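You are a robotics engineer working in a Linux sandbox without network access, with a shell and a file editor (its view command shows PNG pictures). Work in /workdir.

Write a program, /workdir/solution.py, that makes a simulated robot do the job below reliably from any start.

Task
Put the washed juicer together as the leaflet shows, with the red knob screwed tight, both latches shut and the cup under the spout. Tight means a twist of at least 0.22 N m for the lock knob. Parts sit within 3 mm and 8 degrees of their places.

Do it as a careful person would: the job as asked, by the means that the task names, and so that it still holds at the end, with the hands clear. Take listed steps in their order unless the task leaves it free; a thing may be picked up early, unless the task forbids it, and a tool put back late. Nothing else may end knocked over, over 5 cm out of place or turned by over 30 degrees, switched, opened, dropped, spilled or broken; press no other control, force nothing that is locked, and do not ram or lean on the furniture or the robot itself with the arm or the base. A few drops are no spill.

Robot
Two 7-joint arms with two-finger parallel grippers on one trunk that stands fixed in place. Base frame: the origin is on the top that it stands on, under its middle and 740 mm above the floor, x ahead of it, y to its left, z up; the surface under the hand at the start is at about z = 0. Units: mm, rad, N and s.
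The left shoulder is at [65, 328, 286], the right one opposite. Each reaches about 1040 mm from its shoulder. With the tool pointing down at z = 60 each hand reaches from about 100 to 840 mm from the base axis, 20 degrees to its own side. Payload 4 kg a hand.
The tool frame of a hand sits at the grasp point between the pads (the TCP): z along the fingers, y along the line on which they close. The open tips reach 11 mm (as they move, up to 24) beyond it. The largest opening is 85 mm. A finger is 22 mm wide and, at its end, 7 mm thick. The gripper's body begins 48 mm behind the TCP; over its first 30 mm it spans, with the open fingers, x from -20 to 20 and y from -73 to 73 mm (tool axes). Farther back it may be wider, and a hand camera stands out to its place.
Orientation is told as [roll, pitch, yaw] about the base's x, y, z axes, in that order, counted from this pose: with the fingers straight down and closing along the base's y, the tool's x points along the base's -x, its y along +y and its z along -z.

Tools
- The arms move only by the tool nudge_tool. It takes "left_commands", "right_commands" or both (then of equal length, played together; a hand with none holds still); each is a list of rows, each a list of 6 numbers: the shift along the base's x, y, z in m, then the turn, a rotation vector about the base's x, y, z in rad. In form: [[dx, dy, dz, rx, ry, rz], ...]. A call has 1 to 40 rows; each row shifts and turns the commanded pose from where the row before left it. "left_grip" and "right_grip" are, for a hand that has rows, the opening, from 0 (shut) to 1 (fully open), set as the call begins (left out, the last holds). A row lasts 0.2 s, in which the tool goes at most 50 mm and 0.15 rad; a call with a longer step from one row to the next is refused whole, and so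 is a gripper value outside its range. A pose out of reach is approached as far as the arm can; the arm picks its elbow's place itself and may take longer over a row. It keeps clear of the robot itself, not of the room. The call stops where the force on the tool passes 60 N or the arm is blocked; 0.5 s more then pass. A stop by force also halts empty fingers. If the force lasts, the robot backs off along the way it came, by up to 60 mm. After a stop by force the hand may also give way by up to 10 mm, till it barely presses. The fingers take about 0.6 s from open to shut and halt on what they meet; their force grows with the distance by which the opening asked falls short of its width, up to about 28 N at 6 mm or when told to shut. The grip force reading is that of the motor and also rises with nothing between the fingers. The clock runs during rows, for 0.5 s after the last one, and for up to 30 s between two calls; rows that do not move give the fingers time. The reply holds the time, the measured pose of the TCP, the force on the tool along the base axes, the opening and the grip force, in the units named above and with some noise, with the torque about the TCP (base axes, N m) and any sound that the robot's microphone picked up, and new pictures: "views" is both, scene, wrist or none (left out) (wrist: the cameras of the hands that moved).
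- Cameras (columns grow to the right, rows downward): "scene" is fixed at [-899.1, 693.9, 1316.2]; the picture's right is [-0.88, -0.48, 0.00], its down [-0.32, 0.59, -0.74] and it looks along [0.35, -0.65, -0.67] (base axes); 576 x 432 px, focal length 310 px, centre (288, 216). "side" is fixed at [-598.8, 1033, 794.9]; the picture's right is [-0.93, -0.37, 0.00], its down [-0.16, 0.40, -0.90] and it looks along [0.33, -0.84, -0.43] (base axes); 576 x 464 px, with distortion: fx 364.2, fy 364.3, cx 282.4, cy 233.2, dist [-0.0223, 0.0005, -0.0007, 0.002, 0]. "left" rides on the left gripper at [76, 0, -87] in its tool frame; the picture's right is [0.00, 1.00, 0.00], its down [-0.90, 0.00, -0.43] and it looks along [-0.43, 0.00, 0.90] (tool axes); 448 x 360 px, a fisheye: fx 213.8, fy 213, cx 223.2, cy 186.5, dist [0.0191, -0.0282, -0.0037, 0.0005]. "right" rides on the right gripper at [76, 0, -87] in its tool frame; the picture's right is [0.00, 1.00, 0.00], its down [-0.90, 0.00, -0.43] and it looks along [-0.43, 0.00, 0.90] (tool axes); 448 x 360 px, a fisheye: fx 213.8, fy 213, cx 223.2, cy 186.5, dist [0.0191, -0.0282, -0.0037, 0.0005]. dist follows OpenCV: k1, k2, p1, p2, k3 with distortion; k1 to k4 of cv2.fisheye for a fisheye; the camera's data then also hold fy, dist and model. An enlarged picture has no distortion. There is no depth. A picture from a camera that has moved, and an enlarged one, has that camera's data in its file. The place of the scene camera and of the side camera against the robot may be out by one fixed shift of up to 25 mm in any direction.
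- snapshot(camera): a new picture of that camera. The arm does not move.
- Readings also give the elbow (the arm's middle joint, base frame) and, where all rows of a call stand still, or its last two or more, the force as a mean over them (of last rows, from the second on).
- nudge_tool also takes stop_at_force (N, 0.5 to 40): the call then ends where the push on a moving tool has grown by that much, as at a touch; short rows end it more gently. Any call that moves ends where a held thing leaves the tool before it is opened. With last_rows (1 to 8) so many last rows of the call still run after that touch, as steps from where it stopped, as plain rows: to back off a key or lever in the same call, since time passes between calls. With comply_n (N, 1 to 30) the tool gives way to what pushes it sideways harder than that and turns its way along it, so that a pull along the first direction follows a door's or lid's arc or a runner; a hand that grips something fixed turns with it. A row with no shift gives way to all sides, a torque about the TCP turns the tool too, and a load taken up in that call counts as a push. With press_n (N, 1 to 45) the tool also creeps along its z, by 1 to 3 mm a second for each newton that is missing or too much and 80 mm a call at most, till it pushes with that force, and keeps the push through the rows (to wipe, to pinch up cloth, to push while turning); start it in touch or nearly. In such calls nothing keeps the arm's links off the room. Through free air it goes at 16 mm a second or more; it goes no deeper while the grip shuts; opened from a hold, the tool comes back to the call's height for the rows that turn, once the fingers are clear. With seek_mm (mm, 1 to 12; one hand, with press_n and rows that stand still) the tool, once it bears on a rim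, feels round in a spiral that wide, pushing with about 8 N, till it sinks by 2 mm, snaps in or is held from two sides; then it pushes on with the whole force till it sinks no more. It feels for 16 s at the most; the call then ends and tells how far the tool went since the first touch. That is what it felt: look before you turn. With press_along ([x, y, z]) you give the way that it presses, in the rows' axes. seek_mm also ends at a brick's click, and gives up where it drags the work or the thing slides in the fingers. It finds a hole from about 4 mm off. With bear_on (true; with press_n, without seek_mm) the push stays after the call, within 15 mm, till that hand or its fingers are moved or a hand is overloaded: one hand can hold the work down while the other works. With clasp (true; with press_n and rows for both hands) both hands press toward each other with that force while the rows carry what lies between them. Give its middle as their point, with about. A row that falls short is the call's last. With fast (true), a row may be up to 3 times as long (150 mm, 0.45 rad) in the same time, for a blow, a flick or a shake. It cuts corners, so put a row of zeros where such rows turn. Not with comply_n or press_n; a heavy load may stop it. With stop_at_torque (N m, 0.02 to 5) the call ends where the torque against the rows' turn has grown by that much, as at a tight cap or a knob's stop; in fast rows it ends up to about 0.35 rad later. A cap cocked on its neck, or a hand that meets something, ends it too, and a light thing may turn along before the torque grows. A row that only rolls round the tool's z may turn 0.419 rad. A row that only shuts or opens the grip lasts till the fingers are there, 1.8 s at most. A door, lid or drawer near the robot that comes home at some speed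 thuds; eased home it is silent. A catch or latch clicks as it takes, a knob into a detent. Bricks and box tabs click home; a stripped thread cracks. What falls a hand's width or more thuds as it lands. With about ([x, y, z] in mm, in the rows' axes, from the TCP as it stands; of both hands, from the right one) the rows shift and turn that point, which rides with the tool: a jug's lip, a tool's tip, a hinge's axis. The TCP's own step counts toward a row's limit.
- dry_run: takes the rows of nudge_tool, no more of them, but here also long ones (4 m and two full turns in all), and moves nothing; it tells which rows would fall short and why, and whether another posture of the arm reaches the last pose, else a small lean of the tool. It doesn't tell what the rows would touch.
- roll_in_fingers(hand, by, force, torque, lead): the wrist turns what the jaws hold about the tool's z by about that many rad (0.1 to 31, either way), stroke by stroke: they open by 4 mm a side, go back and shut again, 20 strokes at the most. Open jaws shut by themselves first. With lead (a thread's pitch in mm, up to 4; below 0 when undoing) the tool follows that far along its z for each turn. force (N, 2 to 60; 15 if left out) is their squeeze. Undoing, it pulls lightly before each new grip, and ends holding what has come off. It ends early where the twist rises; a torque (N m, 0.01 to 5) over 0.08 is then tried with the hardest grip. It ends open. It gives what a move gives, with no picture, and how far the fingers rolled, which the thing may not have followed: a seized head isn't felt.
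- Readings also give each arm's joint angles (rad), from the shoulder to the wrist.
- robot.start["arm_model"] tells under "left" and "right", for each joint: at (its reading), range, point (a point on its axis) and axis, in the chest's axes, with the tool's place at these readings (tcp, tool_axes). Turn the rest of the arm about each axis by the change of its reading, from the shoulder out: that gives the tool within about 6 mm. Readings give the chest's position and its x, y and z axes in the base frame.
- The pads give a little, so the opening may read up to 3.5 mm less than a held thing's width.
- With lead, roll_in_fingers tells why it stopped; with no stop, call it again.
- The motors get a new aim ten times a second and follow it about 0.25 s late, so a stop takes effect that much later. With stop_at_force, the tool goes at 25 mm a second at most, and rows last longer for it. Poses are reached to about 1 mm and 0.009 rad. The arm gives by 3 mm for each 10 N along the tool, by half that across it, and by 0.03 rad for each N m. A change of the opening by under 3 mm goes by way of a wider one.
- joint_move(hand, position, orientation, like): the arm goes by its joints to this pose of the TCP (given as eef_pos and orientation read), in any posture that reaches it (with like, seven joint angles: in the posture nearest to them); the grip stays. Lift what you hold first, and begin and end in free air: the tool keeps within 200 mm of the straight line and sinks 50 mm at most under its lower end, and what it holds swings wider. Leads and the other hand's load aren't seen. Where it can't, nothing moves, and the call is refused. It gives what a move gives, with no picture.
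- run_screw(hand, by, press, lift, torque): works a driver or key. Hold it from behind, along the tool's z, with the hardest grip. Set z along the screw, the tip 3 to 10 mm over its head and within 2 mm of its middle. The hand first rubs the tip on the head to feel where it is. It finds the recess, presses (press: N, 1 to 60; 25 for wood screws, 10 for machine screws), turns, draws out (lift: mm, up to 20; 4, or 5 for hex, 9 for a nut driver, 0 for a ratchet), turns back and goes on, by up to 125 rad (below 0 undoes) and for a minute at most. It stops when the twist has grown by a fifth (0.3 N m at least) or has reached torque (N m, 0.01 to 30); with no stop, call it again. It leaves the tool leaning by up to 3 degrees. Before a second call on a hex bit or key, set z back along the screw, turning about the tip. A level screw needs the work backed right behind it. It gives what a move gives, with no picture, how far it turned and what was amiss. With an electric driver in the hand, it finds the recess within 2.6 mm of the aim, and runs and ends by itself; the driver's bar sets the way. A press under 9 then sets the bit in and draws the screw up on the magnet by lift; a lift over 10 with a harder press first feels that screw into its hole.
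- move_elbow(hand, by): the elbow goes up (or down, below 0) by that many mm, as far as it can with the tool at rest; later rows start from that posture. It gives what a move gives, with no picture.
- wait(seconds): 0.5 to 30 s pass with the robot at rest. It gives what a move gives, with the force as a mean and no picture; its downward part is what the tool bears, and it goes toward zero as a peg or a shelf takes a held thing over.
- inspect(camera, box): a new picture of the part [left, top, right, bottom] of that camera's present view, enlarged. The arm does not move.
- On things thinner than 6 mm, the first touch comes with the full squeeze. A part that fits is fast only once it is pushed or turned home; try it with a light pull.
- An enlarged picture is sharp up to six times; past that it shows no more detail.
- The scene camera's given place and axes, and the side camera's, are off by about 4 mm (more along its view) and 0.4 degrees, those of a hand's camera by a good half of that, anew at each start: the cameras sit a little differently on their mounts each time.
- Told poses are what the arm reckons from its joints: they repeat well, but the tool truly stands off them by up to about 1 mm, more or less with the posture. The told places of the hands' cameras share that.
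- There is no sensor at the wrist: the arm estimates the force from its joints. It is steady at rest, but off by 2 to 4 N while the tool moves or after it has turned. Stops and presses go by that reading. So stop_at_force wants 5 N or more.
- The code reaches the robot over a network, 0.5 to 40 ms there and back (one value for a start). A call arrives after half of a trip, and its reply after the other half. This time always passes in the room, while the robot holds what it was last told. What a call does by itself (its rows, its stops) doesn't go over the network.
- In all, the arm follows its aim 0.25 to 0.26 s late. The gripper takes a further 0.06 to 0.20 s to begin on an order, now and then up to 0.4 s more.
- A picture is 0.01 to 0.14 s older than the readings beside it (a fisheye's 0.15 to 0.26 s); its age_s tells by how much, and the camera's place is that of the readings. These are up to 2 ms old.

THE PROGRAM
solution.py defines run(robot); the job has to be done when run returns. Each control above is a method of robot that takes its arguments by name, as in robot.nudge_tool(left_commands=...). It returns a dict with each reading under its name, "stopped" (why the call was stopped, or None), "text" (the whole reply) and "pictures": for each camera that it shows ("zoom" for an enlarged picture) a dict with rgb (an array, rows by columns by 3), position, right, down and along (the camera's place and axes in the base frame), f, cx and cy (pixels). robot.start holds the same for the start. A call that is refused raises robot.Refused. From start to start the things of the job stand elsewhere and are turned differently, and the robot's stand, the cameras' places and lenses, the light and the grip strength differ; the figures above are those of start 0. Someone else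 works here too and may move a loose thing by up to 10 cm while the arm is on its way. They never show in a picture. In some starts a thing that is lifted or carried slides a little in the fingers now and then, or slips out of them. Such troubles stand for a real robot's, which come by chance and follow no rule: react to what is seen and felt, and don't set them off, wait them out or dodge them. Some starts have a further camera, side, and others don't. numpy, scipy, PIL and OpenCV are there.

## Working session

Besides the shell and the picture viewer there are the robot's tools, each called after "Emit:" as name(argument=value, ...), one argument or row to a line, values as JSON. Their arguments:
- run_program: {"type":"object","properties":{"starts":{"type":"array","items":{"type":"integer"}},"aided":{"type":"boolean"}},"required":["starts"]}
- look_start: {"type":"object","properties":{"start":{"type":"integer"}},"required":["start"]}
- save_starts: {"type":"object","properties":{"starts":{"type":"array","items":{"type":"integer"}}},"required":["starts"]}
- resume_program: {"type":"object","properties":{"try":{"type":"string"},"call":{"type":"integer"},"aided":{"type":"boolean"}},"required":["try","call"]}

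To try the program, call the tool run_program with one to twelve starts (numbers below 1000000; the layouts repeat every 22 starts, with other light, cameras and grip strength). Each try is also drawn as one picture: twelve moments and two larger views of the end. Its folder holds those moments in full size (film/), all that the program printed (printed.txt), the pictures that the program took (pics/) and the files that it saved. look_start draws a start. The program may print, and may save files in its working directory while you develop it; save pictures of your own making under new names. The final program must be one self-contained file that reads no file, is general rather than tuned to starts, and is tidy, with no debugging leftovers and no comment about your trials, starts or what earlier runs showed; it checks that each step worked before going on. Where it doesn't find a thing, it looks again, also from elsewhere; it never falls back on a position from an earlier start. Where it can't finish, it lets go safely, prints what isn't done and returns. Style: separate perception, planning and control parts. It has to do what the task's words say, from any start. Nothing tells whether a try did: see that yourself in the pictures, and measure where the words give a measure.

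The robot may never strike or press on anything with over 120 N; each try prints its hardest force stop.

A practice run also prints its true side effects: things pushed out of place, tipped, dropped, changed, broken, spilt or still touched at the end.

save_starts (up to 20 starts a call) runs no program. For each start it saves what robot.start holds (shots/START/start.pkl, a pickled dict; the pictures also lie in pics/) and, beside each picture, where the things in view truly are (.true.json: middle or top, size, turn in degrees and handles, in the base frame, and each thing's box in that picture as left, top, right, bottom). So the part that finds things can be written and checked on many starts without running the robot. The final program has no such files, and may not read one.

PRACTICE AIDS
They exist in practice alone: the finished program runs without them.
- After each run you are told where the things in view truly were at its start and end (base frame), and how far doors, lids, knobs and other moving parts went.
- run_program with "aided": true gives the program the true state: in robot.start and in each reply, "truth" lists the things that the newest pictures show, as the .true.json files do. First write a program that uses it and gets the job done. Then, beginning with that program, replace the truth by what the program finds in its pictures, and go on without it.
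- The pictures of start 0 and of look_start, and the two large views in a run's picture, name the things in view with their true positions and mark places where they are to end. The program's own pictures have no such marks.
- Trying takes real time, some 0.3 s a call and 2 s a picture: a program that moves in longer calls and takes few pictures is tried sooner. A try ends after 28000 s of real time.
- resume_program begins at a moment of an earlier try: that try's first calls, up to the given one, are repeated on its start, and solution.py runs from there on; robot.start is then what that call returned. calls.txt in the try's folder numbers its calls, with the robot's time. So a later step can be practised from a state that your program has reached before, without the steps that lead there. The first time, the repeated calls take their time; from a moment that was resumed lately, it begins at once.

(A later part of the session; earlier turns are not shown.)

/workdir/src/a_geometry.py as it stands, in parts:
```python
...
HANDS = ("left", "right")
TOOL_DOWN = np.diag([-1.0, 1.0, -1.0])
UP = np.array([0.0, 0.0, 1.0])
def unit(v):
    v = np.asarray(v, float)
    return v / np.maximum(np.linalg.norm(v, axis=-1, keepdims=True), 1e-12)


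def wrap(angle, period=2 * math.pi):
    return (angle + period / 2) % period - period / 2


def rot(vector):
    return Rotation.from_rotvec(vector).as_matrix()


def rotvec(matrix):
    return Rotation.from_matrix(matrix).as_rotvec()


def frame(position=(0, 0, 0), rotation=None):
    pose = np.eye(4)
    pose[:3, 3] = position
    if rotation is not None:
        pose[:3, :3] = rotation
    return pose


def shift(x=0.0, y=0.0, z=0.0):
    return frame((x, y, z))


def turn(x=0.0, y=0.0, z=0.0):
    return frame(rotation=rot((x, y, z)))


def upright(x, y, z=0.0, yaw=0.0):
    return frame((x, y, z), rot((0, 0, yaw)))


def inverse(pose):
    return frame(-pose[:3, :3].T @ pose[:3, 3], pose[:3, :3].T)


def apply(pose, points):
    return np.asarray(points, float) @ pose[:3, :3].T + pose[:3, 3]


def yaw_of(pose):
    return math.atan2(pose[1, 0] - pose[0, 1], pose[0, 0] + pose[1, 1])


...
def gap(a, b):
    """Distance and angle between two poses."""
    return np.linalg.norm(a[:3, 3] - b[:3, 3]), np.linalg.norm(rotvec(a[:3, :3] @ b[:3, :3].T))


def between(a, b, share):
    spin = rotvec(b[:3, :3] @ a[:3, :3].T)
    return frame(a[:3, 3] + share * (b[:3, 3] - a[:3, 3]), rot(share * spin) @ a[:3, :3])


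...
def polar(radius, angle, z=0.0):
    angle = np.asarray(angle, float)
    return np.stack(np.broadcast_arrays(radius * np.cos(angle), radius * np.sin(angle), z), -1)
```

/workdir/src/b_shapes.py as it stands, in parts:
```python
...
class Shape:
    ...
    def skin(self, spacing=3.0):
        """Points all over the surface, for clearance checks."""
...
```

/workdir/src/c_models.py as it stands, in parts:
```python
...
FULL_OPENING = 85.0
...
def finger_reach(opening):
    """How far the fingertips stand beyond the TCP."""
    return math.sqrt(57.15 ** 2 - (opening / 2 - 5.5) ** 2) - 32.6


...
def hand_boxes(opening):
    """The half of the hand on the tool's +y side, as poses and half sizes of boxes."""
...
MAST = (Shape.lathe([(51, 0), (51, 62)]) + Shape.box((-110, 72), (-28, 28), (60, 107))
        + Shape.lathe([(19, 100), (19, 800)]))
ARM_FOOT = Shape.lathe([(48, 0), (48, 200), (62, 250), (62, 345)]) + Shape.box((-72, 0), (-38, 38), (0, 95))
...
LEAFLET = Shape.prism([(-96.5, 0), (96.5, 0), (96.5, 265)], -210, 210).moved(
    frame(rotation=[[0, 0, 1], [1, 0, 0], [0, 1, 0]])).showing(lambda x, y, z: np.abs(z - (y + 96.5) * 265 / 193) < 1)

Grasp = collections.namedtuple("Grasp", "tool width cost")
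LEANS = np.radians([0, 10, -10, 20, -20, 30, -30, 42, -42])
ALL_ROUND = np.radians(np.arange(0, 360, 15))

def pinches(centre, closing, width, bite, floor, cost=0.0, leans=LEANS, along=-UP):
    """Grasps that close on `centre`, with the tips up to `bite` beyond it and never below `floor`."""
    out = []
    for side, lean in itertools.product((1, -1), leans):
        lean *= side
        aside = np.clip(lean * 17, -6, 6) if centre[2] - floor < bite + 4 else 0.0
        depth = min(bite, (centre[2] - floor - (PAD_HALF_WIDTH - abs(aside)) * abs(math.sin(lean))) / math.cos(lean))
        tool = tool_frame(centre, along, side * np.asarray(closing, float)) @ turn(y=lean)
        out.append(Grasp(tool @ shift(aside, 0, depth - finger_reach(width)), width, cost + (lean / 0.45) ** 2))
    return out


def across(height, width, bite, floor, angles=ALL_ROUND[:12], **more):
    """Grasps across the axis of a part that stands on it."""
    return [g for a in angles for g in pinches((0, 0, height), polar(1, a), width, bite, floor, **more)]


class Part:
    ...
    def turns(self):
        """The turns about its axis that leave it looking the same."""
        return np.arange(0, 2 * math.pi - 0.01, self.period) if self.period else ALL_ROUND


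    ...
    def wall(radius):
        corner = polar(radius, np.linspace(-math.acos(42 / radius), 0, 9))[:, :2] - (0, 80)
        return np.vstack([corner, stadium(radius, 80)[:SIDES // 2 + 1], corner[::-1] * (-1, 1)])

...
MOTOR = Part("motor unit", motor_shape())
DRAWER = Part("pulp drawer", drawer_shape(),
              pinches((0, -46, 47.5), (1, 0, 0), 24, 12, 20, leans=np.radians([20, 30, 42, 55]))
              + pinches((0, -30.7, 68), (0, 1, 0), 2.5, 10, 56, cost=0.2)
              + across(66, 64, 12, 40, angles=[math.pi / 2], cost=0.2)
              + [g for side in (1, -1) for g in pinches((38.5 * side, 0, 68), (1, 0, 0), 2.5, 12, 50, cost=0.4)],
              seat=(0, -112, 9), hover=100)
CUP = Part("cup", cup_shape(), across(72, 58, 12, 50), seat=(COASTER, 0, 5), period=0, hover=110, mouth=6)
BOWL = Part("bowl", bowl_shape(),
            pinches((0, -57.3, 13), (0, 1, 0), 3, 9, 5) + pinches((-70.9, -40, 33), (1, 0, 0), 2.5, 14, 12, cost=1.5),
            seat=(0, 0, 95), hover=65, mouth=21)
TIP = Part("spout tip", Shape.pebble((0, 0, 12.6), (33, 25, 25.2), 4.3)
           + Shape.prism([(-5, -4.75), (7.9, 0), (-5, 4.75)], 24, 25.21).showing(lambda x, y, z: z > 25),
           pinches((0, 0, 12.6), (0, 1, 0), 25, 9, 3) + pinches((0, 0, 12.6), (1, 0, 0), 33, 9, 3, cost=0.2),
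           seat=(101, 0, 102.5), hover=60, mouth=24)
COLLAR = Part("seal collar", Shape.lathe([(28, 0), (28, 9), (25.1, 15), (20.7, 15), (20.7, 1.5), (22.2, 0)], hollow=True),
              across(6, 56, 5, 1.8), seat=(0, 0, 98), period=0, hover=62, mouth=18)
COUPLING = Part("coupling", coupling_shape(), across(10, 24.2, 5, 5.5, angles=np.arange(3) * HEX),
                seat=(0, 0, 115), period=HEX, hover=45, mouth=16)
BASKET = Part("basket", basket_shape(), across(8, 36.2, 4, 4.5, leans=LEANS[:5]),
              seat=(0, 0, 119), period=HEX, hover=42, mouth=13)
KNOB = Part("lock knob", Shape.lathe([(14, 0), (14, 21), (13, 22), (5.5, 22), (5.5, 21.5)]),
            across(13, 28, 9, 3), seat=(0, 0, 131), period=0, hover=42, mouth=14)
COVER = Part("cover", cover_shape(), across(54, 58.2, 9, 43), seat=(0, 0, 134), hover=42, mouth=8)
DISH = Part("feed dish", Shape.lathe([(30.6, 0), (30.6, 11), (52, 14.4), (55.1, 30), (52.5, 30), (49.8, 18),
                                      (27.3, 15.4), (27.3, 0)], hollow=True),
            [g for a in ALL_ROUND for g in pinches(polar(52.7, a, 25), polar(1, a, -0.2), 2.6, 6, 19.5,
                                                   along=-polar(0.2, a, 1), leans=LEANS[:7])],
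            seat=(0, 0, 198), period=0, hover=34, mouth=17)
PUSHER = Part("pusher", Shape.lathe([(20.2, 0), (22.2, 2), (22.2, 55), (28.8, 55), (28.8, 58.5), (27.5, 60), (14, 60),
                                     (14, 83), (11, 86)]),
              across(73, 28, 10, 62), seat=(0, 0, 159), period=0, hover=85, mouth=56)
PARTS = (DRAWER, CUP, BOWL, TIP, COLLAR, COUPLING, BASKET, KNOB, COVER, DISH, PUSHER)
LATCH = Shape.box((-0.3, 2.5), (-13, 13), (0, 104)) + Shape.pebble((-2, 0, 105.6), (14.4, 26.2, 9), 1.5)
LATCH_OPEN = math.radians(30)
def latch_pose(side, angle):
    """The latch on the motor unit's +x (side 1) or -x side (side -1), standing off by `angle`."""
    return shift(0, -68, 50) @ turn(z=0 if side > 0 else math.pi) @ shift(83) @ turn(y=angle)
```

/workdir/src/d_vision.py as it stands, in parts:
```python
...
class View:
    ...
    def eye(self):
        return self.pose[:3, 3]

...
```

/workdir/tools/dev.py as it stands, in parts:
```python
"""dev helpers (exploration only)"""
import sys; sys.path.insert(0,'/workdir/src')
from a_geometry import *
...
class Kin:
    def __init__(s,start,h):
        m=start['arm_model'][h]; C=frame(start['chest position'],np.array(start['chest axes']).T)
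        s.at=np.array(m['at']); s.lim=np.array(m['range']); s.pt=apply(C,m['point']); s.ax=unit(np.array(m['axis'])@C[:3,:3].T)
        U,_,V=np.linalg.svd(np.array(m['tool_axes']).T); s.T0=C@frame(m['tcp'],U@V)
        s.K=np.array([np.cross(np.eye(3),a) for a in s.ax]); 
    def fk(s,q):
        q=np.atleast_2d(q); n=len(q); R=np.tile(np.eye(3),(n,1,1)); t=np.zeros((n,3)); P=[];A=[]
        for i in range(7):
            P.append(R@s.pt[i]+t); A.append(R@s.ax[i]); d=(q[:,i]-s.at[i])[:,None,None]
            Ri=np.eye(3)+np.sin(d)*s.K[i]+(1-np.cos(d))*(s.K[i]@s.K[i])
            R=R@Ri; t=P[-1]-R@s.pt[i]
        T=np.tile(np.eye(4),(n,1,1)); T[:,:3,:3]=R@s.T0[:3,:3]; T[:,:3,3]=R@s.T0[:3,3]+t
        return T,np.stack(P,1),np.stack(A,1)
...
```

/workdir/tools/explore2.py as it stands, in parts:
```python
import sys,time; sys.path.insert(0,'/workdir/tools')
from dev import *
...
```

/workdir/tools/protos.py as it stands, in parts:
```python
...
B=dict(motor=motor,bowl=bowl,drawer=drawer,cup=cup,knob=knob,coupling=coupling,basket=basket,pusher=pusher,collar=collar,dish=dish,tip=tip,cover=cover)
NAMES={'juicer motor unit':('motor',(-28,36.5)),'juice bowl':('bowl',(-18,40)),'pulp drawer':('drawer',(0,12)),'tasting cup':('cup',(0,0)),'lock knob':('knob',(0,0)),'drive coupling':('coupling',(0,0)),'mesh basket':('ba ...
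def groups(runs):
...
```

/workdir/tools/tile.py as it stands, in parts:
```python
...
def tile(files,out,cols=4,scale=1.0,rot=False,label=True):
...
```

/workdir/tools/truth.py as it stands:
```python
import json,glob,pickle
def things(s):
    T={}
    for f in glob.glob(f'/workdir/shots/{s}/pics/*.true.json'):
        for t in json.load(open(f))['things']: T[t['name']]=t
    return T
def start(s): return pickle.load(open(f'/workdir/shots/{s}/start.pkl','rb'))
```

```bash
cd /workdir/src; cat > f_planning.py <<'EOF'
from e_search import *

# ======================================================================================
# Planning, part 1: what the arms reach and what they keep clear of
# ======================================================================================

SWIVELS = np.radians([0, 20, -20, 40, -40, 60, -60])
LEAST_MARGIN = np.array([0.1, 0.1, 0.1, 0.08, 0.1, 0.06, 0.2])
LEAST_BEND = 0.3
MAST_BALLS = np.array([(0, 0, z, 20) for z in range(120, 800, 30)] + [(30, 0, 900, 95)], float)


def axis_turns(axis, angles):
    """Rotations about a coordinate axis, one for each angle."""
    cross = np.cross(np.eye(3), np.eye(3)[axis])
    angles = angles[..., None, None]
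    return np.eye(3) + np.sin(angles) * cross + (1 - np.cos(angles)) * (cross @ cross)


class Arm:
    """One arm, taken as a ball shoulder, an elbow and a ball wrist."""

    def __init__(self, start, hand):
        model = start["arm_model"][hand]
        chest = frame(start["chest position"], np.array(start["chest axes"]).T)
        self.limits = np.array(model["range"])
        carried, points, axes = chest, [], []
        for reading, point, axis in zip(model["at"], model["point"], model["axis"]):
            points.append(apply(carried, point))
            axes.append(carried[:3, :3] @ axis)
            carried = carried @ frame(point, rot(-reading * unit(axis))) @ shift(*-np.array(point))
        stretched = carried @ frame(model["tcp"], np.array(model["tool_axes"]).T)
        self.signs = np.sign([axis[1] + axis[2] for axis in axes])
        self.shoulder = np.array([*points[0][:2], points[1][2]])
        self.upper, self.fore, self.hand = np.diff([points[1][2], points[3][2], points[5][2], stretched[2, 3]])
        self.stretched = stretched[:3, :3]

    def bearing(self, point):
        return math.atan2(point[1] - self.shoulder[1], point[0] - self.shoulder[0])

    def postures(self, tools):
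        """Joint angles and elbows for each tool pose and each swivel of the elbow."""
        wrist = tools[:, :3, 3] - self.hand * tools[:, :3, 2] - self.shoulder
        span = np.linalg.norm(wrist, axis=1)
        line = unit(wrist)
        side = unit(np.cross(UP, line))
        lift = np.arccos(np.clip((self.upper ** 2 + span ** 2 - self.fore ** 2) / (2 * self.upper * span), -1, 1))
        outward = np.cos(SWIVELS)[:, None] * np.cross(line, side)[:, None] + np.sin(SWIVELS)[:, None] * side[:, None]
        upper = (np.cos(lift)[:, None] * line)[:, None] + np.sin(lift)[:, None, None] * outward
        fore = unit(wrist[:, None] - self.upper * upper)
        heading = np.arctan2(line[:, 1], line[:, 0])[:, None]
        q1 = heading + wrap(np.arctan2(upper[..., 1], upper[..., 0]) - heading, math.pi)
        q2 = np.arctan2(upper[..., 0] * np.cos(q1) + upper[..., 1] * np.sin(q1), upper[..., 2])
        axes = axis_turns(2, q1) @ axis_turns(1, q2)
        fore = np.einsum("nkji,nkj->nki", axes, fore)
        q3, q4 = np.arctan2(fore[..., 1], fore[..., 0]), np.arccos(np.clip(fore[..., 2], -1, 1))
        axes = axes @ axis_turns(2, q3) @ axis_turns(1, q4)
        rest = np.swapaxes(axes, -1, -2) @ (tools[:, :3, :3] @ self.stretched.T)[:, None]
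        q5, q7 = np.arctan2(rest[..., 1, 2], rest[..., 0, 2]), np.arctan2(rest[..., 2, 1], -rest[..., 2, 0])
        q6 = np.arccos(np.clip(rest[..., 2, 2], -1, 1))
        return np.stack([wrap(q1), q2, q3, q4, q5, q6, q7], -1) * self.signs, self.shoulder + self.upper * upper

    def balls(self, tools, elbows):
        """The upper arm, forearm and hand as rows of x, y, z and radius; six, five and seven of them."""
        wrist = tools[..., :3, 3] - self.hand * tools[..., :3, 2]
        camera = tools[..., :3, :3] @ (62, 0, -135) + tools[..., :3, 3]
        tcp = tools[..., :3, 3]
        rows = [(self.shoulder + s * (elbows - self.shoulder), 58) for s in np.linspace(0.15, 1, 6)]
        rows += [(elbows + s * (wrist - elbows), 52) for s in np.linspace(0.2, 1, 5)]
        rows += [(wrist + s * (tcp - wrist), r) for s, r in ((0.17, 48), (0.34, 46), (0.5, 46), (0.66, 50), (0.8, 60), (0.97, 30))]
        rows += [(camera, 48)]
        return np.stack([np.concatenate([np.broadcast_to(p, elbows.shape), np.full(elbows.shape[:-1] + (1,), r)], -1)
                         for p, r in rows], -2)

    def reach(self, tools, obstacles):
        """For each tool pose: how awkward the best posture is (infinite if there is none), and that posture."""
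        angles, elbows = self.postures(tools)
        margin = np.minimum(angles - self.limits[:, 0], self.limits[:, 1] - angles) - LEAST_MARGIN
        margin[..., 3] = np.minimum(margin[..., 3], angles[..., 3] - LEAST_BEND)
        balls = self.balls(tools[:, None], elbows).astype(np.float32)
        room = np.minimum(ball_gap(balls[..., :14, :], obstacles.astype(np.float32)), ball_gap(balls[..., 11:, :], balls[..., :4, :]))
        cost = 1.5 * np.exp(-np.maximum(margin, 0) / 0.15).sum(-1) + 3 * np.exp(-np.maximum(room, 0) / 20) + 1.5 * SWIVELS ** 2
        cost[(margin < 0).any(-1) | (room < 5)] = np.inf
        best = (np.arange(len(tools)), cost.argmin(1))
        return cost[best], angles[best]


def ball_gap(these, those):
    """The narrowest gap between two sets of balls."""
    a, b = these[..., :, None, :], those[..., None, :, :]
    apart = np.sqrt(sum((a[..., k] - b[..., k]) ** 2 for k in range(3)))
    return (apart - a[..., 3] - b[..., 3]).min((-1, -2))


CUBE_CORNERS = np.array(list(itertools.product((-1, 1), repeat=3)), float)
FAR_ENOUGH = 25.0


def hand_clearance(tools, opening, cloud):
    """For each tool pose, the distance from the hand to the nearest point of the cloud."""
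    poses, sizes = hand_boxes(round(opening))
    out = []
    for tool in tools:
        local = apply(inverse(tool), cloud)
        local[:, 1] = np.abs(local[:, 1])
        local = local[(np.abs(local[:, 0] - 23) < 104) & (local[:, 1] < 102) & (np.abs(local[:, 2] + 165) < 215)]
        beyond = np.abs((local - poses[:, None, :3, 3]) @ poses[:, :3, :3]) - sizes[:, None]
        outside = beyond.max(-1)
        near = outside < FAR_ENOUGH
        distance = np.linalg.norm(np.maximum(beyond[near], 0), axis=-1) + np.minimum(outside[near], 0)
        out.append(distance.min(initial=FAR_ENOUGH))
    return np.array(out)


def hand_corners(tool, opening):
    """Corners of the hand behind its fingers."""
    poses, sizes = hand_boxes(round(opening))
    half = np.concatenate([apply(pose, CUBE_CORNERS * size) for pose, size in zip(poses[2:], sizes[2:])])
    return apply(tool, np.concatenate([half, half * (1, -1, 1)]))


def glide(poses, step=12.0):
    """The poses with more in between, no farther apart than `step` mm or its worth in turning."""
    out = [poses[0]]
    for a, b in zip(poses, poses[1:]):
        distance, angle = gap(a, b)
        count = max(1, math.ceil(max(distance, 320 * angle) / step))
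        out += [between(a, b, (k + 1) / count) for k in range(count)]
    return np.array(out)


class Scene:
    """Where things are believed to be."""

    def __init__(self, arms):
        self.arms = arms
        self.things = {"mast": (MAST, np.eye(4))}
        self.things.update({f"{hand} foot": (ARM_FOOT, shift(*arm.shoulder[:2])) for hand, arm in arms.items()})
        self.clutter = np.zeros((0, 3))
        self.wall = 700.0
        self.idle = {}

    def put(self, part, pose):
        self.things[part.name] = (part.shape, pose)

    def take(self, part):
        self.things.pop(part.name, None)

    def pose(self, part):
        return self.things[part.name][1] if part.name in self.things else None

    def cloud(self, about, reach, without=None, spacing=3.0):
        """Points on everything within `reach` of the spot `about` on the table."""
        clouds = [self.clutter]
        for name, (shape, pose) in self.things.items():
            if name != without and np.linalg.norm(pose[:2, 3] - about[:2]) < reach + 250:
                clouds.append(apply(pose, shape.skin(spacing if shape not in (LEAFLET, MAST, ARM_FOOT) else 8.0)))
        cloud = np.concatenate(clouds)
        return cloud[np.linalg.norm(cloud[:, :2] - about[:2], axis=1) < reach]

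    def reach(self, hand, tools):
        """Arm.reach, with the mast and the other arm in the way."""
        other = HANDS[1 - HANDS.index(hand)]
        tools = np.asarray(tools).reshape(-1, 4, 4)
        _, first, index = np.unique(np.round(tools.reshape(-1, 16), 2) + 0.0, axis=0, return_index=True, return_inverse=True)
        obstacles = np.concatenate([MAST_BALLS, self.idle[other]])
        cost, angles = map(np.concatenate, zip(*(self.arms[hand].reach(tools[first[k:k + 200]], obstacles)
                                                 for k in range(0, len(first), 200))))
        return cost[index.ravel()], angles[index.ravel()]

    def room(self, tools, opening):
        """How far the hand keeps from the table and the wall."""
        corners = np.concatenate([hand_corners(tool, opening) for tool in tools])
        return min(corners[:, 2].min() - 3, self.wall - corners[:, 0].max())

    def rest_pose(self, hand):
        arm = self.arms[hand]
        bearing = math.copysign(1.25, arm.shoulder[1])
        return frame((*(arm.shoulder + polar(340, bearing))[:2], 380), rot((0, 0, bearing + math.pi / 2)) @ TOOL_DOWN)

    def rest_balls(self, hand):
        tool = self.rest_pose(hand)
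        return self.arms[hand].balls(tool, self.arms[hand].postures(tool[None])[1][0, 0])

    def route(self, hand, start, posture, goal, opening, load=None):
        """Tool poses from `start` to `goal` through free air, or None. `load` is a cloud in the tool's frame."""
        cost, goal_posture = self.reach(hand, goal)
        if not np.isfinite(cost[0]):
            return None
        middle = (start[:3, 3] + goal[:3, 3]) / 2
        cloud = self.cloud(middle, gap(start, goal)[0] / 2 + 450, spacing=8.0)
        tree = cKDTree(cloud)

        def clearance(tools):
            free = hand_clearance(tools, opening, cloud)
            free = np.minimum(free, [self.room([tool], opening) for tool in tools])
            if load is not None:
                points = np.array([apply(tool, load) for tool in tools])
                near = tree.query(points, distance_upper_bound=FAR_ENOUGH)[0].min(1)
                free = np.minimum(free, np.minimum(near, points[..., 2].min(1)))
            return free

        at_ends = clearance([start, goal])
        for way in sorted(ways(self.arms[hand], start, goal, goal_posture[0, 6] - posture[6]), key=way_length):
            cost, angles = self.reach(hand, way[1:])
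            usable = np.flatnonzero(np.isfinite(cost))
            if len(usable) < len(cost) - usable[0] or usable[0] > 3 or np.abs(np.diff(angles[usable, 6])).max(initial=0) > 2:
                continue
            dense = glide(way, 22)
            from_ends = np.linalg.norm(dense[:, None, :3, 3] - [start[:3, 3], goal[:3, 3]], axis=-1)
            needed = np.minimum((at_ends + 0.15 * from_ends).min(1), 20) - 2
            if all((clearance(dense[k::5]) > needed[k::5]).all() for k in range(min(5, len(dense)))):
                return way
        return None


def way_length(way):
    steps = np.diff(way[:, :3, 3], axis=0)
    return np.linalg.norm(steps, axis=1).sum() + 0.3 * np.abs(steps[:, 2]).sum()


def ways(arm, start, goal, roll):
    """Ways that swing round the arm's foot, low or high and tight or wide, while the last joint turns by `roll`."""
    ends = (start, goal)
    bearings = np.array([arm.bearing(end[:3, 3]) for end in ends])
    radii = [np.linalg.norm(end[:2, 3] - arm.shoulder[:2]) for end in ends]
    yaws = np.array([yaw_of(end[:3, :3] @ TOOL_DOWN) for end in ends])
    leans = [rotvec(rot((0, 0, -yaw)) @ end[:3, :3] @ TOOL_DOWN) for yaw, end in zip(yaws, ends)]
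    expected = bearings[1] - bearings[0] - arm.signs[6] * roll
    yaws[1] = yaws[0] + expected + wrap(yaws[1] - yaws[0] - expected)
    s = np.linspace(0, 1, 21)
    direct = [(None, 1.0)]
    raised = list(itertools.product((0, 50, 100, 170, 250), (0.2, 0.6)))
    for (rise, ramp), bulge, upright_ in itertools.product(direct + raised, (0, 90, -90, 180, -180), (0, 1)):
        if rise is None:
            u, z = s, np.interp(s, (0, 1), (start[2, 3], goal[2, 3]))
        else:
            top = max(start[2, 3], goal[2, 3]) + rise
            u = np.clip((s - 0.1) / 0.8, 0, 1) if ramp < 0.5 else s
            z = np.interp(s, (0, ramp, max(ramp, 0.8), 1), (start[2, 3], top, top, goal[2, 3]))
        arch = np.sin(math.pi * u)
        places = polar(np.interp(u, (0, 1), radii) + bulge * arch ** 0.7, np.interp(u, (0, 1), bearings), z)
        lean = (leans[0] + np.outer(u, leans[1] - leans[0])) * (1 - upright_ * arch ** 0.7)[:, None]
        way = np.tile(np.eye(4), (len(s), 1, 1))
        way[:, :3, 3] = places + (*arm.shoulder[:2], 0)
        way[:, :3, :3] = rot(np.outer(np.interp(u, (0, 1), yaws), UP)) @ rot(lean) @ TOOL_DOWN
        yield way


# ======================================================================================
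# Planning, part 2: grasps
# ======================================================================================

PICK_LIFT = 90.0
Pick = collections.namedtuple("Pick", "hand grasp opening lift")
Place = collections.namedtuple("Place", "target lead opening")


def tightness(clearance):
    return 4 * math.exp(-clearance / 2.5) if clearance > 0.7 else math.inf


class Handling:
    """Chooses how a part is taken from where it stands and brought to one of some targets."""

    def __init__(self, scene, part, pose):
        self.scene, self.part, self.pose = scene, part, pose
        self.grasps = part.grasps
        self.in_part = np.array([grasp.tool for grasp in self.grasps])
        self.around = scene.cloud(pose[:3, 3], 330, without=part.name)
        self.tree = cKDTree(self.around)
        self.skin = part.shape.skin()
        self._picks = {}
        tools = pose @ self.in_part
        self.lifts = np.stack([np.broadcast_to(UP, tools[:, :3, 2].shape), -tools[:, :3, 2]], 1) * PICK_LIFT
        self.pick_cost, self.pick_roll = {}, {}
        for hand in HANDS:
            low, angles = scene.reach(hand, tools)
            above = np.repeat(tools[:, None], 2, 1)
            above[..., :3, 3] += self.lifts
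            high = scene.reach(hand, above)[0].reshape(-1, 2)
            self.pick_cost[hand] = (low[:, None] + high) / 2 + [[g.cost, g.cost + 0.05] for g in self.grasps]
            self.pick_roll[hand] = angles[:, 6]

    def fingers(self, tools, pose, width, spares, around):
        """The cost and the opening with which the fingers best pass along `tools` beside the part at `pose`."""
        best = (math.inf, FULL_OPENING)
        own = apply(pose, self.skin)
        for opening in sorted({min(width + spare, FULL_OPENING) for spare in spares}, reverse=True):
            free = min(hand_clearance(tools[:1], opening, around)[0] - 1, self.scene.room(tools[:1], opening))
            if free > 0.7:
                free = min(free, hand_clearance(tools, opening, around).min() - 1, self.scene.room(tools[-1:], opening))
            if free > 0.7:
                free = min(free, hand_clearance(tools, opening, own).min())
            best = min(best, (tightness(free), opening))
            if free > (opening - width) / 2 - 3:
                break
        return best

    def pick(self, index, way):
        """The cost and the opening for one grasp, lifted straight up (way 0) or along the fingers."""
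        if (index, way) not in self._picks:
            offsets = np.array([shift(*share * self.lifts[index, way]) for share in (0, 0.1, 0.22, 0.4, 0.65, 1)])
            tools = offsets @ self.pose @ self.in_part[index]
            cost, opening = self.fingers(tools, self.pose, self.grasps[index].width, (26, 16, 9, 5), self.around)
            if np.isfinite(cost):
                cost += self.scraping(offsets @ self.pose, self.tree)
            self._picks[index, way] = (cost, opening)
        return self._picks[index, way]

    def scraping(self, poses, tree):
        """The cost of the part's own way, which starts at rest."""
        points = np.array([apply(pose, self.part.shape.skin(8.0)) for pose in glide(poses)])
        free = tree.query(points, distance_upper_bound=FAR_ENOUGH)[0].min(1)
        return 0.0 if free.min() > min(free[0] - 1, 8) else tightness(free.min() - 4)

    def best(self, targets, leads, barred=(), upright_only=False, around=None):
        """The cheapest (cost, Pick, Place), or None.

        `leads` are (cost, shifts): the part passes those shifts from its target, in order, on its way in.
        """
        targets = np.asarray(targets)
        tools = targets[None] @ self.in_part[:, None]
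        around = self.scene.cloud(targets[0, :3, 3], 380, without=self.part.name) if around is None else around
        entries = []
        for hand, (number, (lead_cost, lead)) in itertools.product(HANDS, enumerate(leads)):
            low, angles = self.scene.reach(hand, tools)
            high = self.scene.reach(hand, shift(*lead[0]) @ tools)[0]
            roll = np.abs(angles[:, 6].reshape(tools.shape[:2]) - self.pick_roll[hand][:, None])
            cost = (((low + high) / 2).reshape(tools.shape[:2]) + 0.04 * roll + lead_cost)[..., None] + self.pick_cost[hand][:, None]
            if upright_only:
                cost[self.in_part[:, 2, 2] > -0.999] = np.inf
            entries += [(cost[at], hand, number, *at) for at in zip(*np.nonzero(np.isfinite(cost)))]
        best, places = None, {}
        for cost, hand, number, index, which, way in sorted(entries):
            if best is not None and cost >= best[0]:
                break
            if (hand, index) in barred:
                continue
            lead, key = leads[number][1], (number, (np.round(tools[index, which], 1) + 0.0).tobytes())
            if key not in places:
                places[key] = self.place(self.grasps[index], targets[which], lead, around)
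            cost += places[key][0]
            if np.isfinite(cost) and (best is None or cost < best[0]):
                pick_cost, opening = self.pick(index, way)
                if np.isfinite(pick_cost) and (best is None or cost + pick_cost < best[0]):
                    best = (cost + pick_cost, Pick(hand, index, opening, self.lifts[index, way]),
                            Place(targets[which], lead, places[key][1]))
        return best

    def place(self, grasp, target, lead, around):
        """The cost of bringing the hand in along `lead` and straight up again, and the opening to let go with."""
        tool = target @ grasp.tool
        out = np.array([shift(z=z) @ tool for z in (0, 9, 20, 36, 60, 90)])
        cost, opening = self.fingers(out, target, grasp.width, (16, 9, 5), around)
        if np.isfinite(cost) and len(lead) > 1:
            way_in = glide([shift(*offset) @ tool for offset in lead] + [tool], 18)
            cost += tightness(min(hand_clearance(way_in, grasp.width, around).min() - 1, self.scene.room(way_in, grasp.width)))
        return cost, opening
EOF
cat > e_search.py <<'EOF'
from d_vision import *
EOF
cd ../tools; cat > common.py <<'EOF'
import sys; sys.path[:0]=['/workdir/src','/workdir/tools']
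from f_planning import *
import truth as tr
NAMES={'juicer motor unit':(MOTOR,(-28,36.5)),'juice bowl':(BOWL,(-18,40)),'pulp drawer':(DRAWER,(0,13)),'tasting cup':(CUP,(0,0)),'lock knob':(KNOB,(0,0)),'drive coupling':(COUPLING,(0,0)),'mesh basket':(BASKET,(0,0)),'food pusher':(PUSHER,(0,0)),'seal collar':(COLLAR,(0,0)),'feed dish':(DISH,(0,0)),'spout tip':(TIP,(0,0)),'juicer cover':(COVER,(0,40))}
def tpose(t,off=(0,0)): return upright(*t['centre'][:2],t['foot_top_z'][0] if 'foot_top_z' in t else 0,math.radians(t['yaw']))@shift(*off)
def fill(sc,T):
    for n,t in T.items():
        if n in NAMES: sc.put(NAMES[n][0],tpose(t,NAMES[n][1]))
        elif 'leaflet' in n: sc.things[n]=(LEAFLET,tpose(t)); sc.wall=t['centre'][0]+100
    M=sc.pose(MOTOR)
    if 'juicer leaflet' not in sc.things:
        sc.things['juicer leaflet']=(LEAFLET,upright(M[0,3]+270,M[1,3]-210,0,-math.pi/2)); sc.wall=max(M[0,3]+370,700)
    for s in(1,-1): sc.things[f'latch {s}']=(LATCH,M@latch_pose(s,LATCH_OPEN))
def scene_of(s):
    st=tr.start(s); sc=Scene({h:Arm(st,h) for h in HANDS}); fill(sc,tr.things(s))
    sc.idle={h:sc.rest_balls(h) for h in HANDS}; return sc
EOF
cat > p1.py <<'EOF'
from common import *
import time
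from dev import Kin
st=tr.start(0)
for h in HANDS:
    a=Arm(st,h); k=Kin(st,h); T=frame([400,-200*(h=='right')+100,100],rot([.2,.3,1])@TOOL_DOWN)
    q,_=a.postures(T[None]); F,_,_=k.fk(q[0]); print(h,[np.round(gap(f,T),2).tolist() for f in F[:3]],np.round(q[0,0],2))
for s in eval(sys.argv[1]):
    sc=scene_of(s); M=sc.pose(MOTOR); out=[]; t0=time.time()
    for p in PARTS:
        H=Handling(sc,p,sc.pose(p)); R=M[:3,:3]
        targets=[M@p.seat@turn(z=a) for a in p.turns()]
        leads=[(0,[UP*p.hover])]
        if p is DRAWER: leads=[((70-d)/40,[R@(0,-d,p.hover),R@(0,-d,2)]) for d in (70,45,20)]
        if p is TIP: leads=[(0,[R@(32,0,p.hover),R@(32,0,0)])]
        b=H.best(targets,leads,upright_only=p is KNOB)
        if b: out.append(f"{p.name.split()[-1][:4]} {b[1].hand[0]}{round(math.degrees(math.acos(-p.grasps[b[1].grasp].tool[2,2])))}:{b[0]:.1f}")
        else: out.append(p.name.split()[-1][:4].upper()+'--')
        sc.put(p,b[2].target if b else targets[0])
        if p is COVER:
            for sd in(1,-1): sc.things[f'latch {sd}']=(LATCH,M@latch_pose(sd,0))
    print(s,' '.join(out),round(time.time()-t0),flush=True)
EOF
export OMP_NUM_THREADS=1 OPENBLAS_NUM_THREADS=1; time python3 p1.py "range(3)"
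```

```text
left [[1.43, 0.0], [6.32, 0.0], [6.39, 0.0]] [ 0.49  0.71  0.    1.61 -0.15  1.15  1.72]
right [[1.4, 0.0], [6.65, 0.0], [6.32, 0.0]] [ 0.46  0.7  -0.    1.64 -0.2   1.11 -2.48]
0 draw r20:6.1 cup l10:1.4 bowl r0:2.7 tip r0:1.6 coll r10:0.9 coup r10:1.0 bask l10:3.6 KNOB-- cove l0:0.3 dish r11:1.1 push r0:0.9 195
1 draw r30:6.8 cup l30:2.1 bowl r10:3.7 tip l0:1.8 coll r10:1.0 coup l10:1.0 bask l10:3.7 KNOB-- cove l0:0.5 dish r11:1.1 push r10:2.3 196
2 DRAW-- cup l20:1.8 bowl r10:2.9 tip r10:2.2 coll r10:0.9 coup l10:1.1 bask r10:3.7 knob r0:0.6 cove r0:0.3 dish r11:1.1 push r10:1.7 177
real	9m30.842s
user	9m22.877s
sys	0m4.010s
```

```bash
cd /workdir/tools; export OMP_NUM_THREADS=1 OPENBLAS_NUM_THREADS=1; cat > p2.py <<'EOF'
from common import *
for p in PARTS:
    seen={}
    for g in p.grasps:
        lean=round(math.degrees(math.atan2(g.tool[2,0],-g.tool[2,2])))
        key=(g.width,round(g.cost-(math.radians(abs(lean))/.45)**2,0),lean)
        if key in seen: continue
        r=[]
        for d in (UP,-g.tool[:3,2]):
            tools=np.array([shift(*d*k)@g.tool for k in (0,5,10,20,30,45,60)])
            r.append([round(float(hand_clearance(tools,min(85,g.width+sp),p.shape.skin(1.5)).min()),1) for sp in (5,9,16,26)])
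        seen[key]=r
    print(p.name)
    for k,r in seen.items():
        if min(r[0][0],r[1][0])<2 or min(r[0][-1],r[1][-1])<5: print('  ',k[0],k[2],r)
EOF
python3 p2.py
```

```text
pulp drawer
   24 20 [[-0.2, -0.1, 0.1, 0.6], [-0.1, -0.1, 0.1, 0.6]]
   24 30 [[-0.9, -0.8, -0.6, 0.0], [-0.8, -0.8, -0.4, 0.1]]
   24 42 [[-1.4, -1.2, -0.8, -0.1], [-1.2, -1.2, -0.7, -0.0]]
   24 55 [[-1.3, -1.1, -0.6, 0.4], [-1.3, -1.0, -0.6, 0.5]]
   24 -20 [[-0.2, -0.1, 0.1, 0.6], [-0.1, -0.1, 0.1, 0.6]]
   24 -30 [[-0.9, -0.8, -0.6, 0.0], [-0.8, -0.8, -0.4, 0.1]]
   24 -42 [[-1.4, -1.2, -0.8, -0.1], [-1.2, -1.2, -0.7, -0.0]]
   24 -55 [[-1.3, -1.1, -0.6, 0.4], [-1.3, -1.0, -0.6, 0.5]]
   2.5 0 [[2.4, 2.4, 2.5, 3.0], [2.4, 2.4, 2.5, 3.0]]
   2.5 10 [[1.2, 1.2, 1.3, 1.8], [1.2, 1.2, 1.3, 1.8]]
   2.5 -10 [[1.2, 1.2, 1.3, 1.8], [1.2, 1.2, 1.3, 1.8]]
   2.5 20 [[1.3, 1.3, 1.4, 1.9], [1.3, 1.3, 1.4, 1.9]]
   2.5 -20 [[1.3, 1.3, 1.4, 1.9], [1.3, 1.3, 1.4, 1.9]]
   2.5 30 [[1.3, 1.3, 1.4, 1.8], [1.3, 1.3, 1.4, 1.8]]
   2.5 -30 [[1.3, 1.2, 1.3, 1.9], [1.3, 1.2, 1.3, 1.9]]
   2.5 42 [[1.7, 1.7, 1.8, 2.2], [1.7, 1.7, 1.8, 2.2]]
   2.5 -42 [[1.7, 1.6, 1.7, 2.1], [1.7, 1.6, 1.7, 2.1]]
   64 0 [[-0.1, 1.2, 3.6, 5.6], [-0.1, 1.2, 3.6, 5.6]]
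   64 10 [[-1.6, -0.4, 1.8, 3.8], [-1.6, -0.4, 1.8, 3.8]]
   64 -10 [[-1.2, -0.4, 1.8, 3.8], [-1.2, -0.4, 1.8, 3.8]]
   64 20 [[-2.5, -1.5, 0.3, 2.2], [-2.5, -1.5, 0.3, 2.2]]
   64 -20 [[-2.4, -1.3, 0.3, 2.2], [-2.4, -1.3, 0.3, 2.2]]
   64 30 [[-3.0, -2.1, -0.4, 0.9], [-3.0, -2.1, -0.4, 0.9]]
   64 -30 [[-2.9, -2.1, -0.4, 0.8], [-2.9, -2.1, -0.4, 0.8]]
   64 42 [[-2.9, -2.6, -1.3, -0.3], [-2.9, -2.6, -1.3, -0.3]]
   64 -42 [[-3.0, -2.2, -1.4, -0.3], [-3.0, -2.2, -1.4, -0.3]]
cup
   58 0 [[1.9, 3.9, 7.4, 12.4], [1.9, 3.9, 7.4, 12.4]]
   58 10 [[1.9, 3.9, 7.4, 12.4], [1.9, 3.9, 7.4, 12.4]]
   58 -10 [[1.9, 3.9, 7.4, 12.4], [1.9, 3.9, 7.4, 12.4]]
   58 20 [[1.9, 3.9, 7.4, 12.4], [1.9, 3.9, 7.4, 12.4]]
   58 -20 [[1.9, 3.9, 7.4, 12.4], [1.9, 3.9, 7.4, 12.4]]
   58 30 [[1.9, 3.9, 7.4, 12.4], [1.9, 3.9, 7.4, 12.4]]
   58 -30 [[1.9, 3.9, 7.4, 12.4], [1.9, 3.9, 7.4, 12.4]]
   58 42 [[1.9, 3.9, 7.4, 12.4], [1.9, 3.9, 7.4, 12.4]]
   58 -42 [[1.9, 3.9, 7.4, 12.4], [1.9, 3.9, 7.4, 12.4]]
bowl
   3 0 [[1.5, 1.9, 2.0, 2.6], [1.5, 1.9, 2.0, 2.6]]
   3 10 [[0.6, 1.9, 2.0, 2.6], [0.8, 1.9, 2.0, 2.6]]
   3 -10 [[0.8, 1.9, 2.0, 2.6], [0.8, 1.9, 2.0, 2.6]]
   3 20 [[-0.1, 1.6, 2.0, 2.5], [-0.1, 1.6, 2.0, 2.5]]
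   3 -20 [[-0.2, 1.5, 2.0, 2.6], [-0.1, 1.5, 2.0, 2.6]]
   3 30 [[-0.1, 1.6, 2.0, 2.5], [-0.1, 1.7, 2.0, 2.5]]
   3 -30 [[-0.1, 1.6, 2.1, 2.5], [-0.1, 1.8, 2.1, 2.5]]
   3 42 [[0.1, 1.9, 2.0, 2.4], [0.1, 1.9, 2.0, 2.4]]
   3 -42 [[0.1, 1.9, 2.0, 2.5], [0.1, 1.9, 2.0, 2.5]]
   2.5 0 [[2.9, 4.9, 3.5, -0.3], [2.9, 4.9, 3.5, -0.3]]
   2.5 10 [[2.9, 4.9, 2.6, 0.6], [2.9, 4.9, 2.6, 0.6]]
   2.5 -10 [[2.9, 4.9, 3.9, 0.5], [2.9, 4.9, 3.9, 0.5]]
   2.5 20 [[2.9, 4.9, 3.5, 1.2], [2.9, 4.9, 3.5, 1.2]]
   2.5 -20 [[2.9, 4.9, 3.4, 1.2], [2.9, 4.9, 3.4, 1.2]]
   2.5 30 [[2.9, 4.9, 4.4, 1.6], [2.9, 4.9, 4.4, 1.6]]
   2.5 -30 [[2.9, 4.9, 3.6, 2.0], [2.9, 4.9, 3.6, 2.0]]
   2.5 42 [[2.9, 4.9, 4.7, 1.5], [2.9, 4.9, 4.7, 1.5]]
   2.5 -42 [[2.9, 4.9, 4.7, 2.3], [2.9, 4.9, 4.7, 2.3]]
spout tip
seal collar
coupling
   24.2 0 [[1.8, 2.2, 3.0, 7.1], [1.8, 2.2, 3.0, 7.1]]
   24.2 10 [[1.8, 2.2, 3.5, 7.7], [1.8, 2.2, 3.5, 7.7]]
   24.2 -10 [[1.8, 2.2, 3.5, 7.7], [1.8, 2.2, 3.5, 7.7]]
   24.2 20 [[1.8, 2.1, 3.2, 7.4], [1.8, 2.1, 3.2, 7.4]]
   24.2 -20 [[1.8, 2.1, 3.2, 7.4], [1.8, 2.1, 3.2, 7.4]]
   24.2 30 [[1.8, 2.1, 3.2, 7.3], [1.8, 2.1, 3.2, 7.3]]
   24.2 -30 [[1.8, 2.1, 3.2, 7.3], [1.8, 2.1, 3.2, 7.3]]
   24.2 42 [[1.7, 2.0, 2.9, 7.1], [1.7, 2.0, 2.9, 7.1]]
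   24.2 -42 [[1.7, 2.0, 2.9, 7.1], [1.7, 2.0, 2.9, 7.1]]
basket
   36.2 0 [[1.1, 0.2, -1.3, -3.0], [1.1, 0.2, -1.3, -3.0]]
   36.2 10 [[1.8, 0.7, -1.0, -3.0], [1.8, 0.7, -1.0, -3.0]]
   36.2 -10 [[1.8, 0.7, -1.0, -3.0], [1.8, 0.7, -1.0, -3.0]]
   36.2 20 [[2.1, 0.8, -0.7, -2.9], [2.1, 0.8, -0.7, -2.9]]
   36.2 -20 [[2.1, 0.8, -0.7, -2.9], [2.1, 0.8, -0.7, -2.9]]
lock knob
cover
feed dish
   2.6 0 [[0.7, 2.7, 4.1, 6.2], [1.3, 3.0, 4.1, 6.2]]
   2.6 10 [[0.6, 2.4, 4.3, 6.4], [0.6, 2.4, 4.3, 6.4]]
   2.6 -10 [[0.7, 2.5, 4.2, 6.3], [0.8, 2.5, 4.2, 6.3]]
   2.6 20 [[0.1, 1.7, 4.3, 6.4], [0.1, 1.7, 4.3, 6.4]]
   2.6 -20 [[0.0, 1.8, 4.4, 6.4], [0.0, 1.8, 4.4, 6.4]]
   2.6 30 [[0.6, 2.3, 4.3, 6.3], [0.6, 2.3, 4.3, 6.3]]
   2.6 -30 [[0.6, 2.3, 4.3, 6.4], [0.6, 2.3, 4.3, 6.4]]
pusher
   28 42 [[2.5, 2.9, 3.6, 4.9], [2.5, 2.9, 3.6, 4.9]]
   28 -42 [[2.5, 2.9, 3.6, 4.9], [2.5, 2.9, 3.6, 4.9]]
```

```bash
cd /workdir/src; python3 - <<'EOF'
s=open('c_models.py').read()
s=s.replace('"tool width cost")','"tool width spare cost")')
s=s.replace('''def pinches(centre, closing, width, bite, floor, cost=0.0, leans=LEANS, along=-UP):
    """Grasps that close on `centre`, with the tips up to `bite` beyond it and never below `floor`."""''','''def pinches(centre, closing, width, bite, floor, spare=26.0, cost=0.0, leans=LEANS, along=-UP):
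    """Grasps that close on `centre`, with the tips up to `bite` beyond it and never below `floor`.

    The part's own shape lets the fingers open by `spare` more than its `width`.
    """''')
s=s.replace('''        out.append(Grasp(tool @ shift(aside, 0, depth - finger_reach(width)), width, cost + (lean / 0.45) ** 2))''','''        tool = tool @ shift(aside, 0, depth - finger_reach(width))
        out.append(Grasp(tool, width, min(spare, FULL_OPENING - width), cost + (lean / 0.45) ** 2))''')
s=s.replace("pinches((0, -46, 47.5), (1, 0, 0), 24, 12, 20,","pinches((0, -49, 47.5), (1, 0, 0), 24, 8, 20,")
s=s.replace("(0, 1, 0), 2.5, 10, 56, cost=0.2)","(0, 1, 0), 2.5, 10, 57.5, cost=0.2)").replace("across(66, 64, 12, 40,","across(70, 64, 12, 58,")
s=s.replace("2.5, 14, 12, cost=1.5)","2.5, 14, 12, 13, cost=1.5)")
s=s.replace("across(8, 36.2, 4, 4.5, leans=LEANS[:5]),","""across(8, 36.2, 4, 4.5, spare=6, leans=LEANS[:5])
              + [g for a in ALL_ROUND for g in pinches(polar(50.5, a, 32), polar(1, a, -0.66), 4, 11, 10, cost=2,
                                                       along=-polar(0.66, a, 1), leans=LEANS[:5])],""")
open('c_models.py','w').write(s)
s=open('f_planning.py').read()
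a=s.index('def hand_clearance'); b=s.index('def glide')
s=s[:a]+'''def hand_clearance(tools, opening, cloud, enough=FAR_ENOUGH):
    """For each tool pose, the distance from the hand to the nearest point of the cloud, up to `enough`."""
    poses, sizes = (array.astype(np.float32) for array in hand_boxes(round(opening)))
    corners = hand_corners(tools, opening)
    cloud = cloud[cloud[:, 2] > corners[..., 2].min() - enough]
    cloud = cloud[((cloud > corners.min((0, 1)) - enough) & (cloud < corners.max((0, 1)) + enough)).all(1)]
    out = np.full(len(tools), float(enough))
    for k, tool in enumerate(tools):
        x, y, z = inverse(tool)[:3].astype(np.float32) @ np.vstack([cloud.T, np.ones(len(cloud), np.float32)])
        x_, y = np.abs(x), np.abs(y)
        near = (y < 76 + enough) & (z < 25 + enough) & ((x_ < 20 + enough) | ((z < enough - 70) & (x_ < 102 + enough)))
        local = np.column_stack([x[near], y[near], z[near]])
        beyond = np.abs((local - poses[:, None, :3, 3]) @ poses[:, :3, :3]) - sizes[:, None]
        outside = np.maximum(np.maximum(beyond[..., 0], beyond[..., 1]), beyond[..., 2])
        near = outside < enough
        distance = np.linalg.norm(np.maximum(beyond[near], 0), axis=-1) + np.minimum(outside[near], 0)
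        out[k] = distance.min(initial=enough)
    return out


@functools.lru_cache(maxsize=None)
def box_corners(opening):
    half = np.array([apply(pose, CUBE_CORNERS * size) for pose, size in zip(*hand_boxes(opening))])
    return np.concatenate([half, half * (1, -1, 1)], 1).reshape(-1, 3)


def hand_corners(tools, opening):
    """The corners of the hand's boxes at each tool pose; the first 32 are those of the fingers."""
    tools = np.asarray(tools)
    return box_corners(round(opening)) @ np.swapaxes(tools[:, :3, :3], 1, 2) + tools[:, None, :3, 3]


'''+s[b:]
s=s.replace('''        return cloud[np.linalg.norm(cloud[:, :2] - about[:2], axis=1) < reach]''','''        return cloud[np.linalg.norm(cloud[:, :2] - about[:2], axis=1) < reach].astype(np.float32)''')
s=s.replace('''        """How far the hand keeps from the table and the wall."""
        corners = np.concatenate([hand_corners(tool, opening) for tool in tools])
        return min(corners[:, 2].min() - 3, self.wall - corners[:, 0].max())''','''        """For each tool pose, how far the hand behind its fingers keeps from the table and the wall."""
        corners = hand_corners(tools, opening)[:, 32:]
        return np.minimum(corners[..., 2].min(1) - 3, self.wall - corners[..., 0].max(1))

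    def clearance(self, tools, opening, cloud, enough=FAR_ENOUGH):
        return np.minimum(hand_clearance(tools, opening, cloud, enough), self.room(tools, opening))''')
s=s.replace('''            free = hand_clearance(tools, opening, cloud)
            free = np.minimum(free, [self.room([tool], opening) for tool in tools])
''','''            free = self.clearance(tools, opening, cloud)
''')
a=s.index('    def fingers(self'); b=s.index('    def pick(self')
s=s[:a]+'''    def fingers(self, tools, grasp, spares, around):
        """The cost and the opening with which the fingers best pass along `tools`."""
        best = (math.inf, FULL_OPENING)
        for spare in sorted({min(spare, grasp.spare) for spare in spares}, reverse=True):
            free = self.scene.clearance(tools[:1], grasp.width + spare, around, 11)[0] - 1
            if free > 0.7:
                free = min(free, self.scene.clearance(tools[1:], grasp.width + spare, around, 11).min() - 1)
            best = min(best, (tightness(min(free, spare / 2)), grasp.width + spare))
            if free > spare / 2 - 3 or free < 2 - spare / 2:
                break
        return best

'''+s[b:]
s=s.replace("self.fingers(tools, self.pose, self.grasps[index].width, (26, 16, 9, 5), self.around)","self.fingers(tools, self.grasps[index], (24, 16, 9, 5), self.around)")
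s=s.replace("self.fingers(out, target, grasp.width, (16, 9, 5), around)","self.fingers(out, grasp, (16, 9, 5), around)")
s=s.replace("tightness(min(hand_clearance(way_in, grasp.width, around).min() - 1, self.scene.room(way_in, grasp.width)))","tightness(self.scene.clearance(way_in, grasp.width, around, 11).min() - 1)")
s=s.replace("        self.skin = part.shape.skin()\n","")
s=s.replace("return 4 * math.exp(-clearance / 2.5) if clearance > 0.7 else math.inf","return max(4 * math.exp(-clearance / 2.5) - 0.17, 0) if clearance > 0.7 else math.inf")
s=s.replace("self.tree = cKDTree(self.around)","self.tree = cKDTree(scene.cloud(pose[:3, 3], 280, without=part.name, spacing=8.0))")
open('f_planning.py','w').write(s)
EOF
cd ../tools; export OMP_NUM_THREADS=1 OPENBLAS_NUM_THREADS=1; python3 -m cProfile -s tottime p1.py "[0]" | head -24
```

```text
left [[1.43, 0.0], [6.32, 0.0], [6.39, 0.0]] [ 0.49  0.71  0.    1.61 -0.15  1.15  1.72]
right [[1.4, 0.0], [6.65, 0.0], [6.32, 0.0]] [ 0.46  0.7  -0.    1.64 -0.2   1.11 -2.48]
0 draw r20:2.0 cup l10:1.0 bowl r0:0.9 tip r0:1.3 coll r10:0.7 coup l0:0.2 bask r33:2.1 KNOB-- cove l0:0.1 dish r11:0.0 push r0:0.0 11
         5960740 function calls (5944551 primitive calls) in 13.493 seconds

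   Ordered by: internal time

   ncalls  tottime  percall  cumtime  percall filename:lineno(function)
     1294    2.649    0.002    3.782    0.003 f_planning.py:99(hand_clearance)
   184750    1.241    0.000    1.241    0.000 {method 'reduce' of 'numpy.ufunc' objects}
    77234    0.917    0.000    1.301    0.000 numeric.py:1219(roll)
    50190    0.848    0.000    1.409    0.000 function_base.py:26(linspace)
   211532    0.533    0.000    0.827    0.000 numeric.py:1420(normalize_axis_tuple)
     2814    0.511    0.000    3.730    0.001 b_shapes.py:133(skin)
    22319    0.435    0.000    1.414    0.000 numeric.py:1556(cross)
     1360    0.401    0.000    0.401    0.000 f_planning.py:91(<genexpr>)
    55503    0.312    0.000    0.602    0.000 _linalg.py:2623(norm)
      232    0.259    0.001    0.921    0.004 f_planning.py:318(scraping)
    67149    0.242    0.000    0.890    0.000 numeric.py:1482(moveaxis)
      340    0.224    0.001    0.827    0.002 f_planning.py:88(ball_gap)
       37    0.197    0.005    1.861    0.050 b_shapes.py:60(loft)
      125    0.191    0.002    0.191    0.002 {method 'argsort' of 'numpy.ndarray' objects}
      340    0.135    0.000    0.536    0.002 {built-in method builtins.sum}
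   416649    0.134    0.000    0.174    0.000 {built-in method builtins.isinstance}
```

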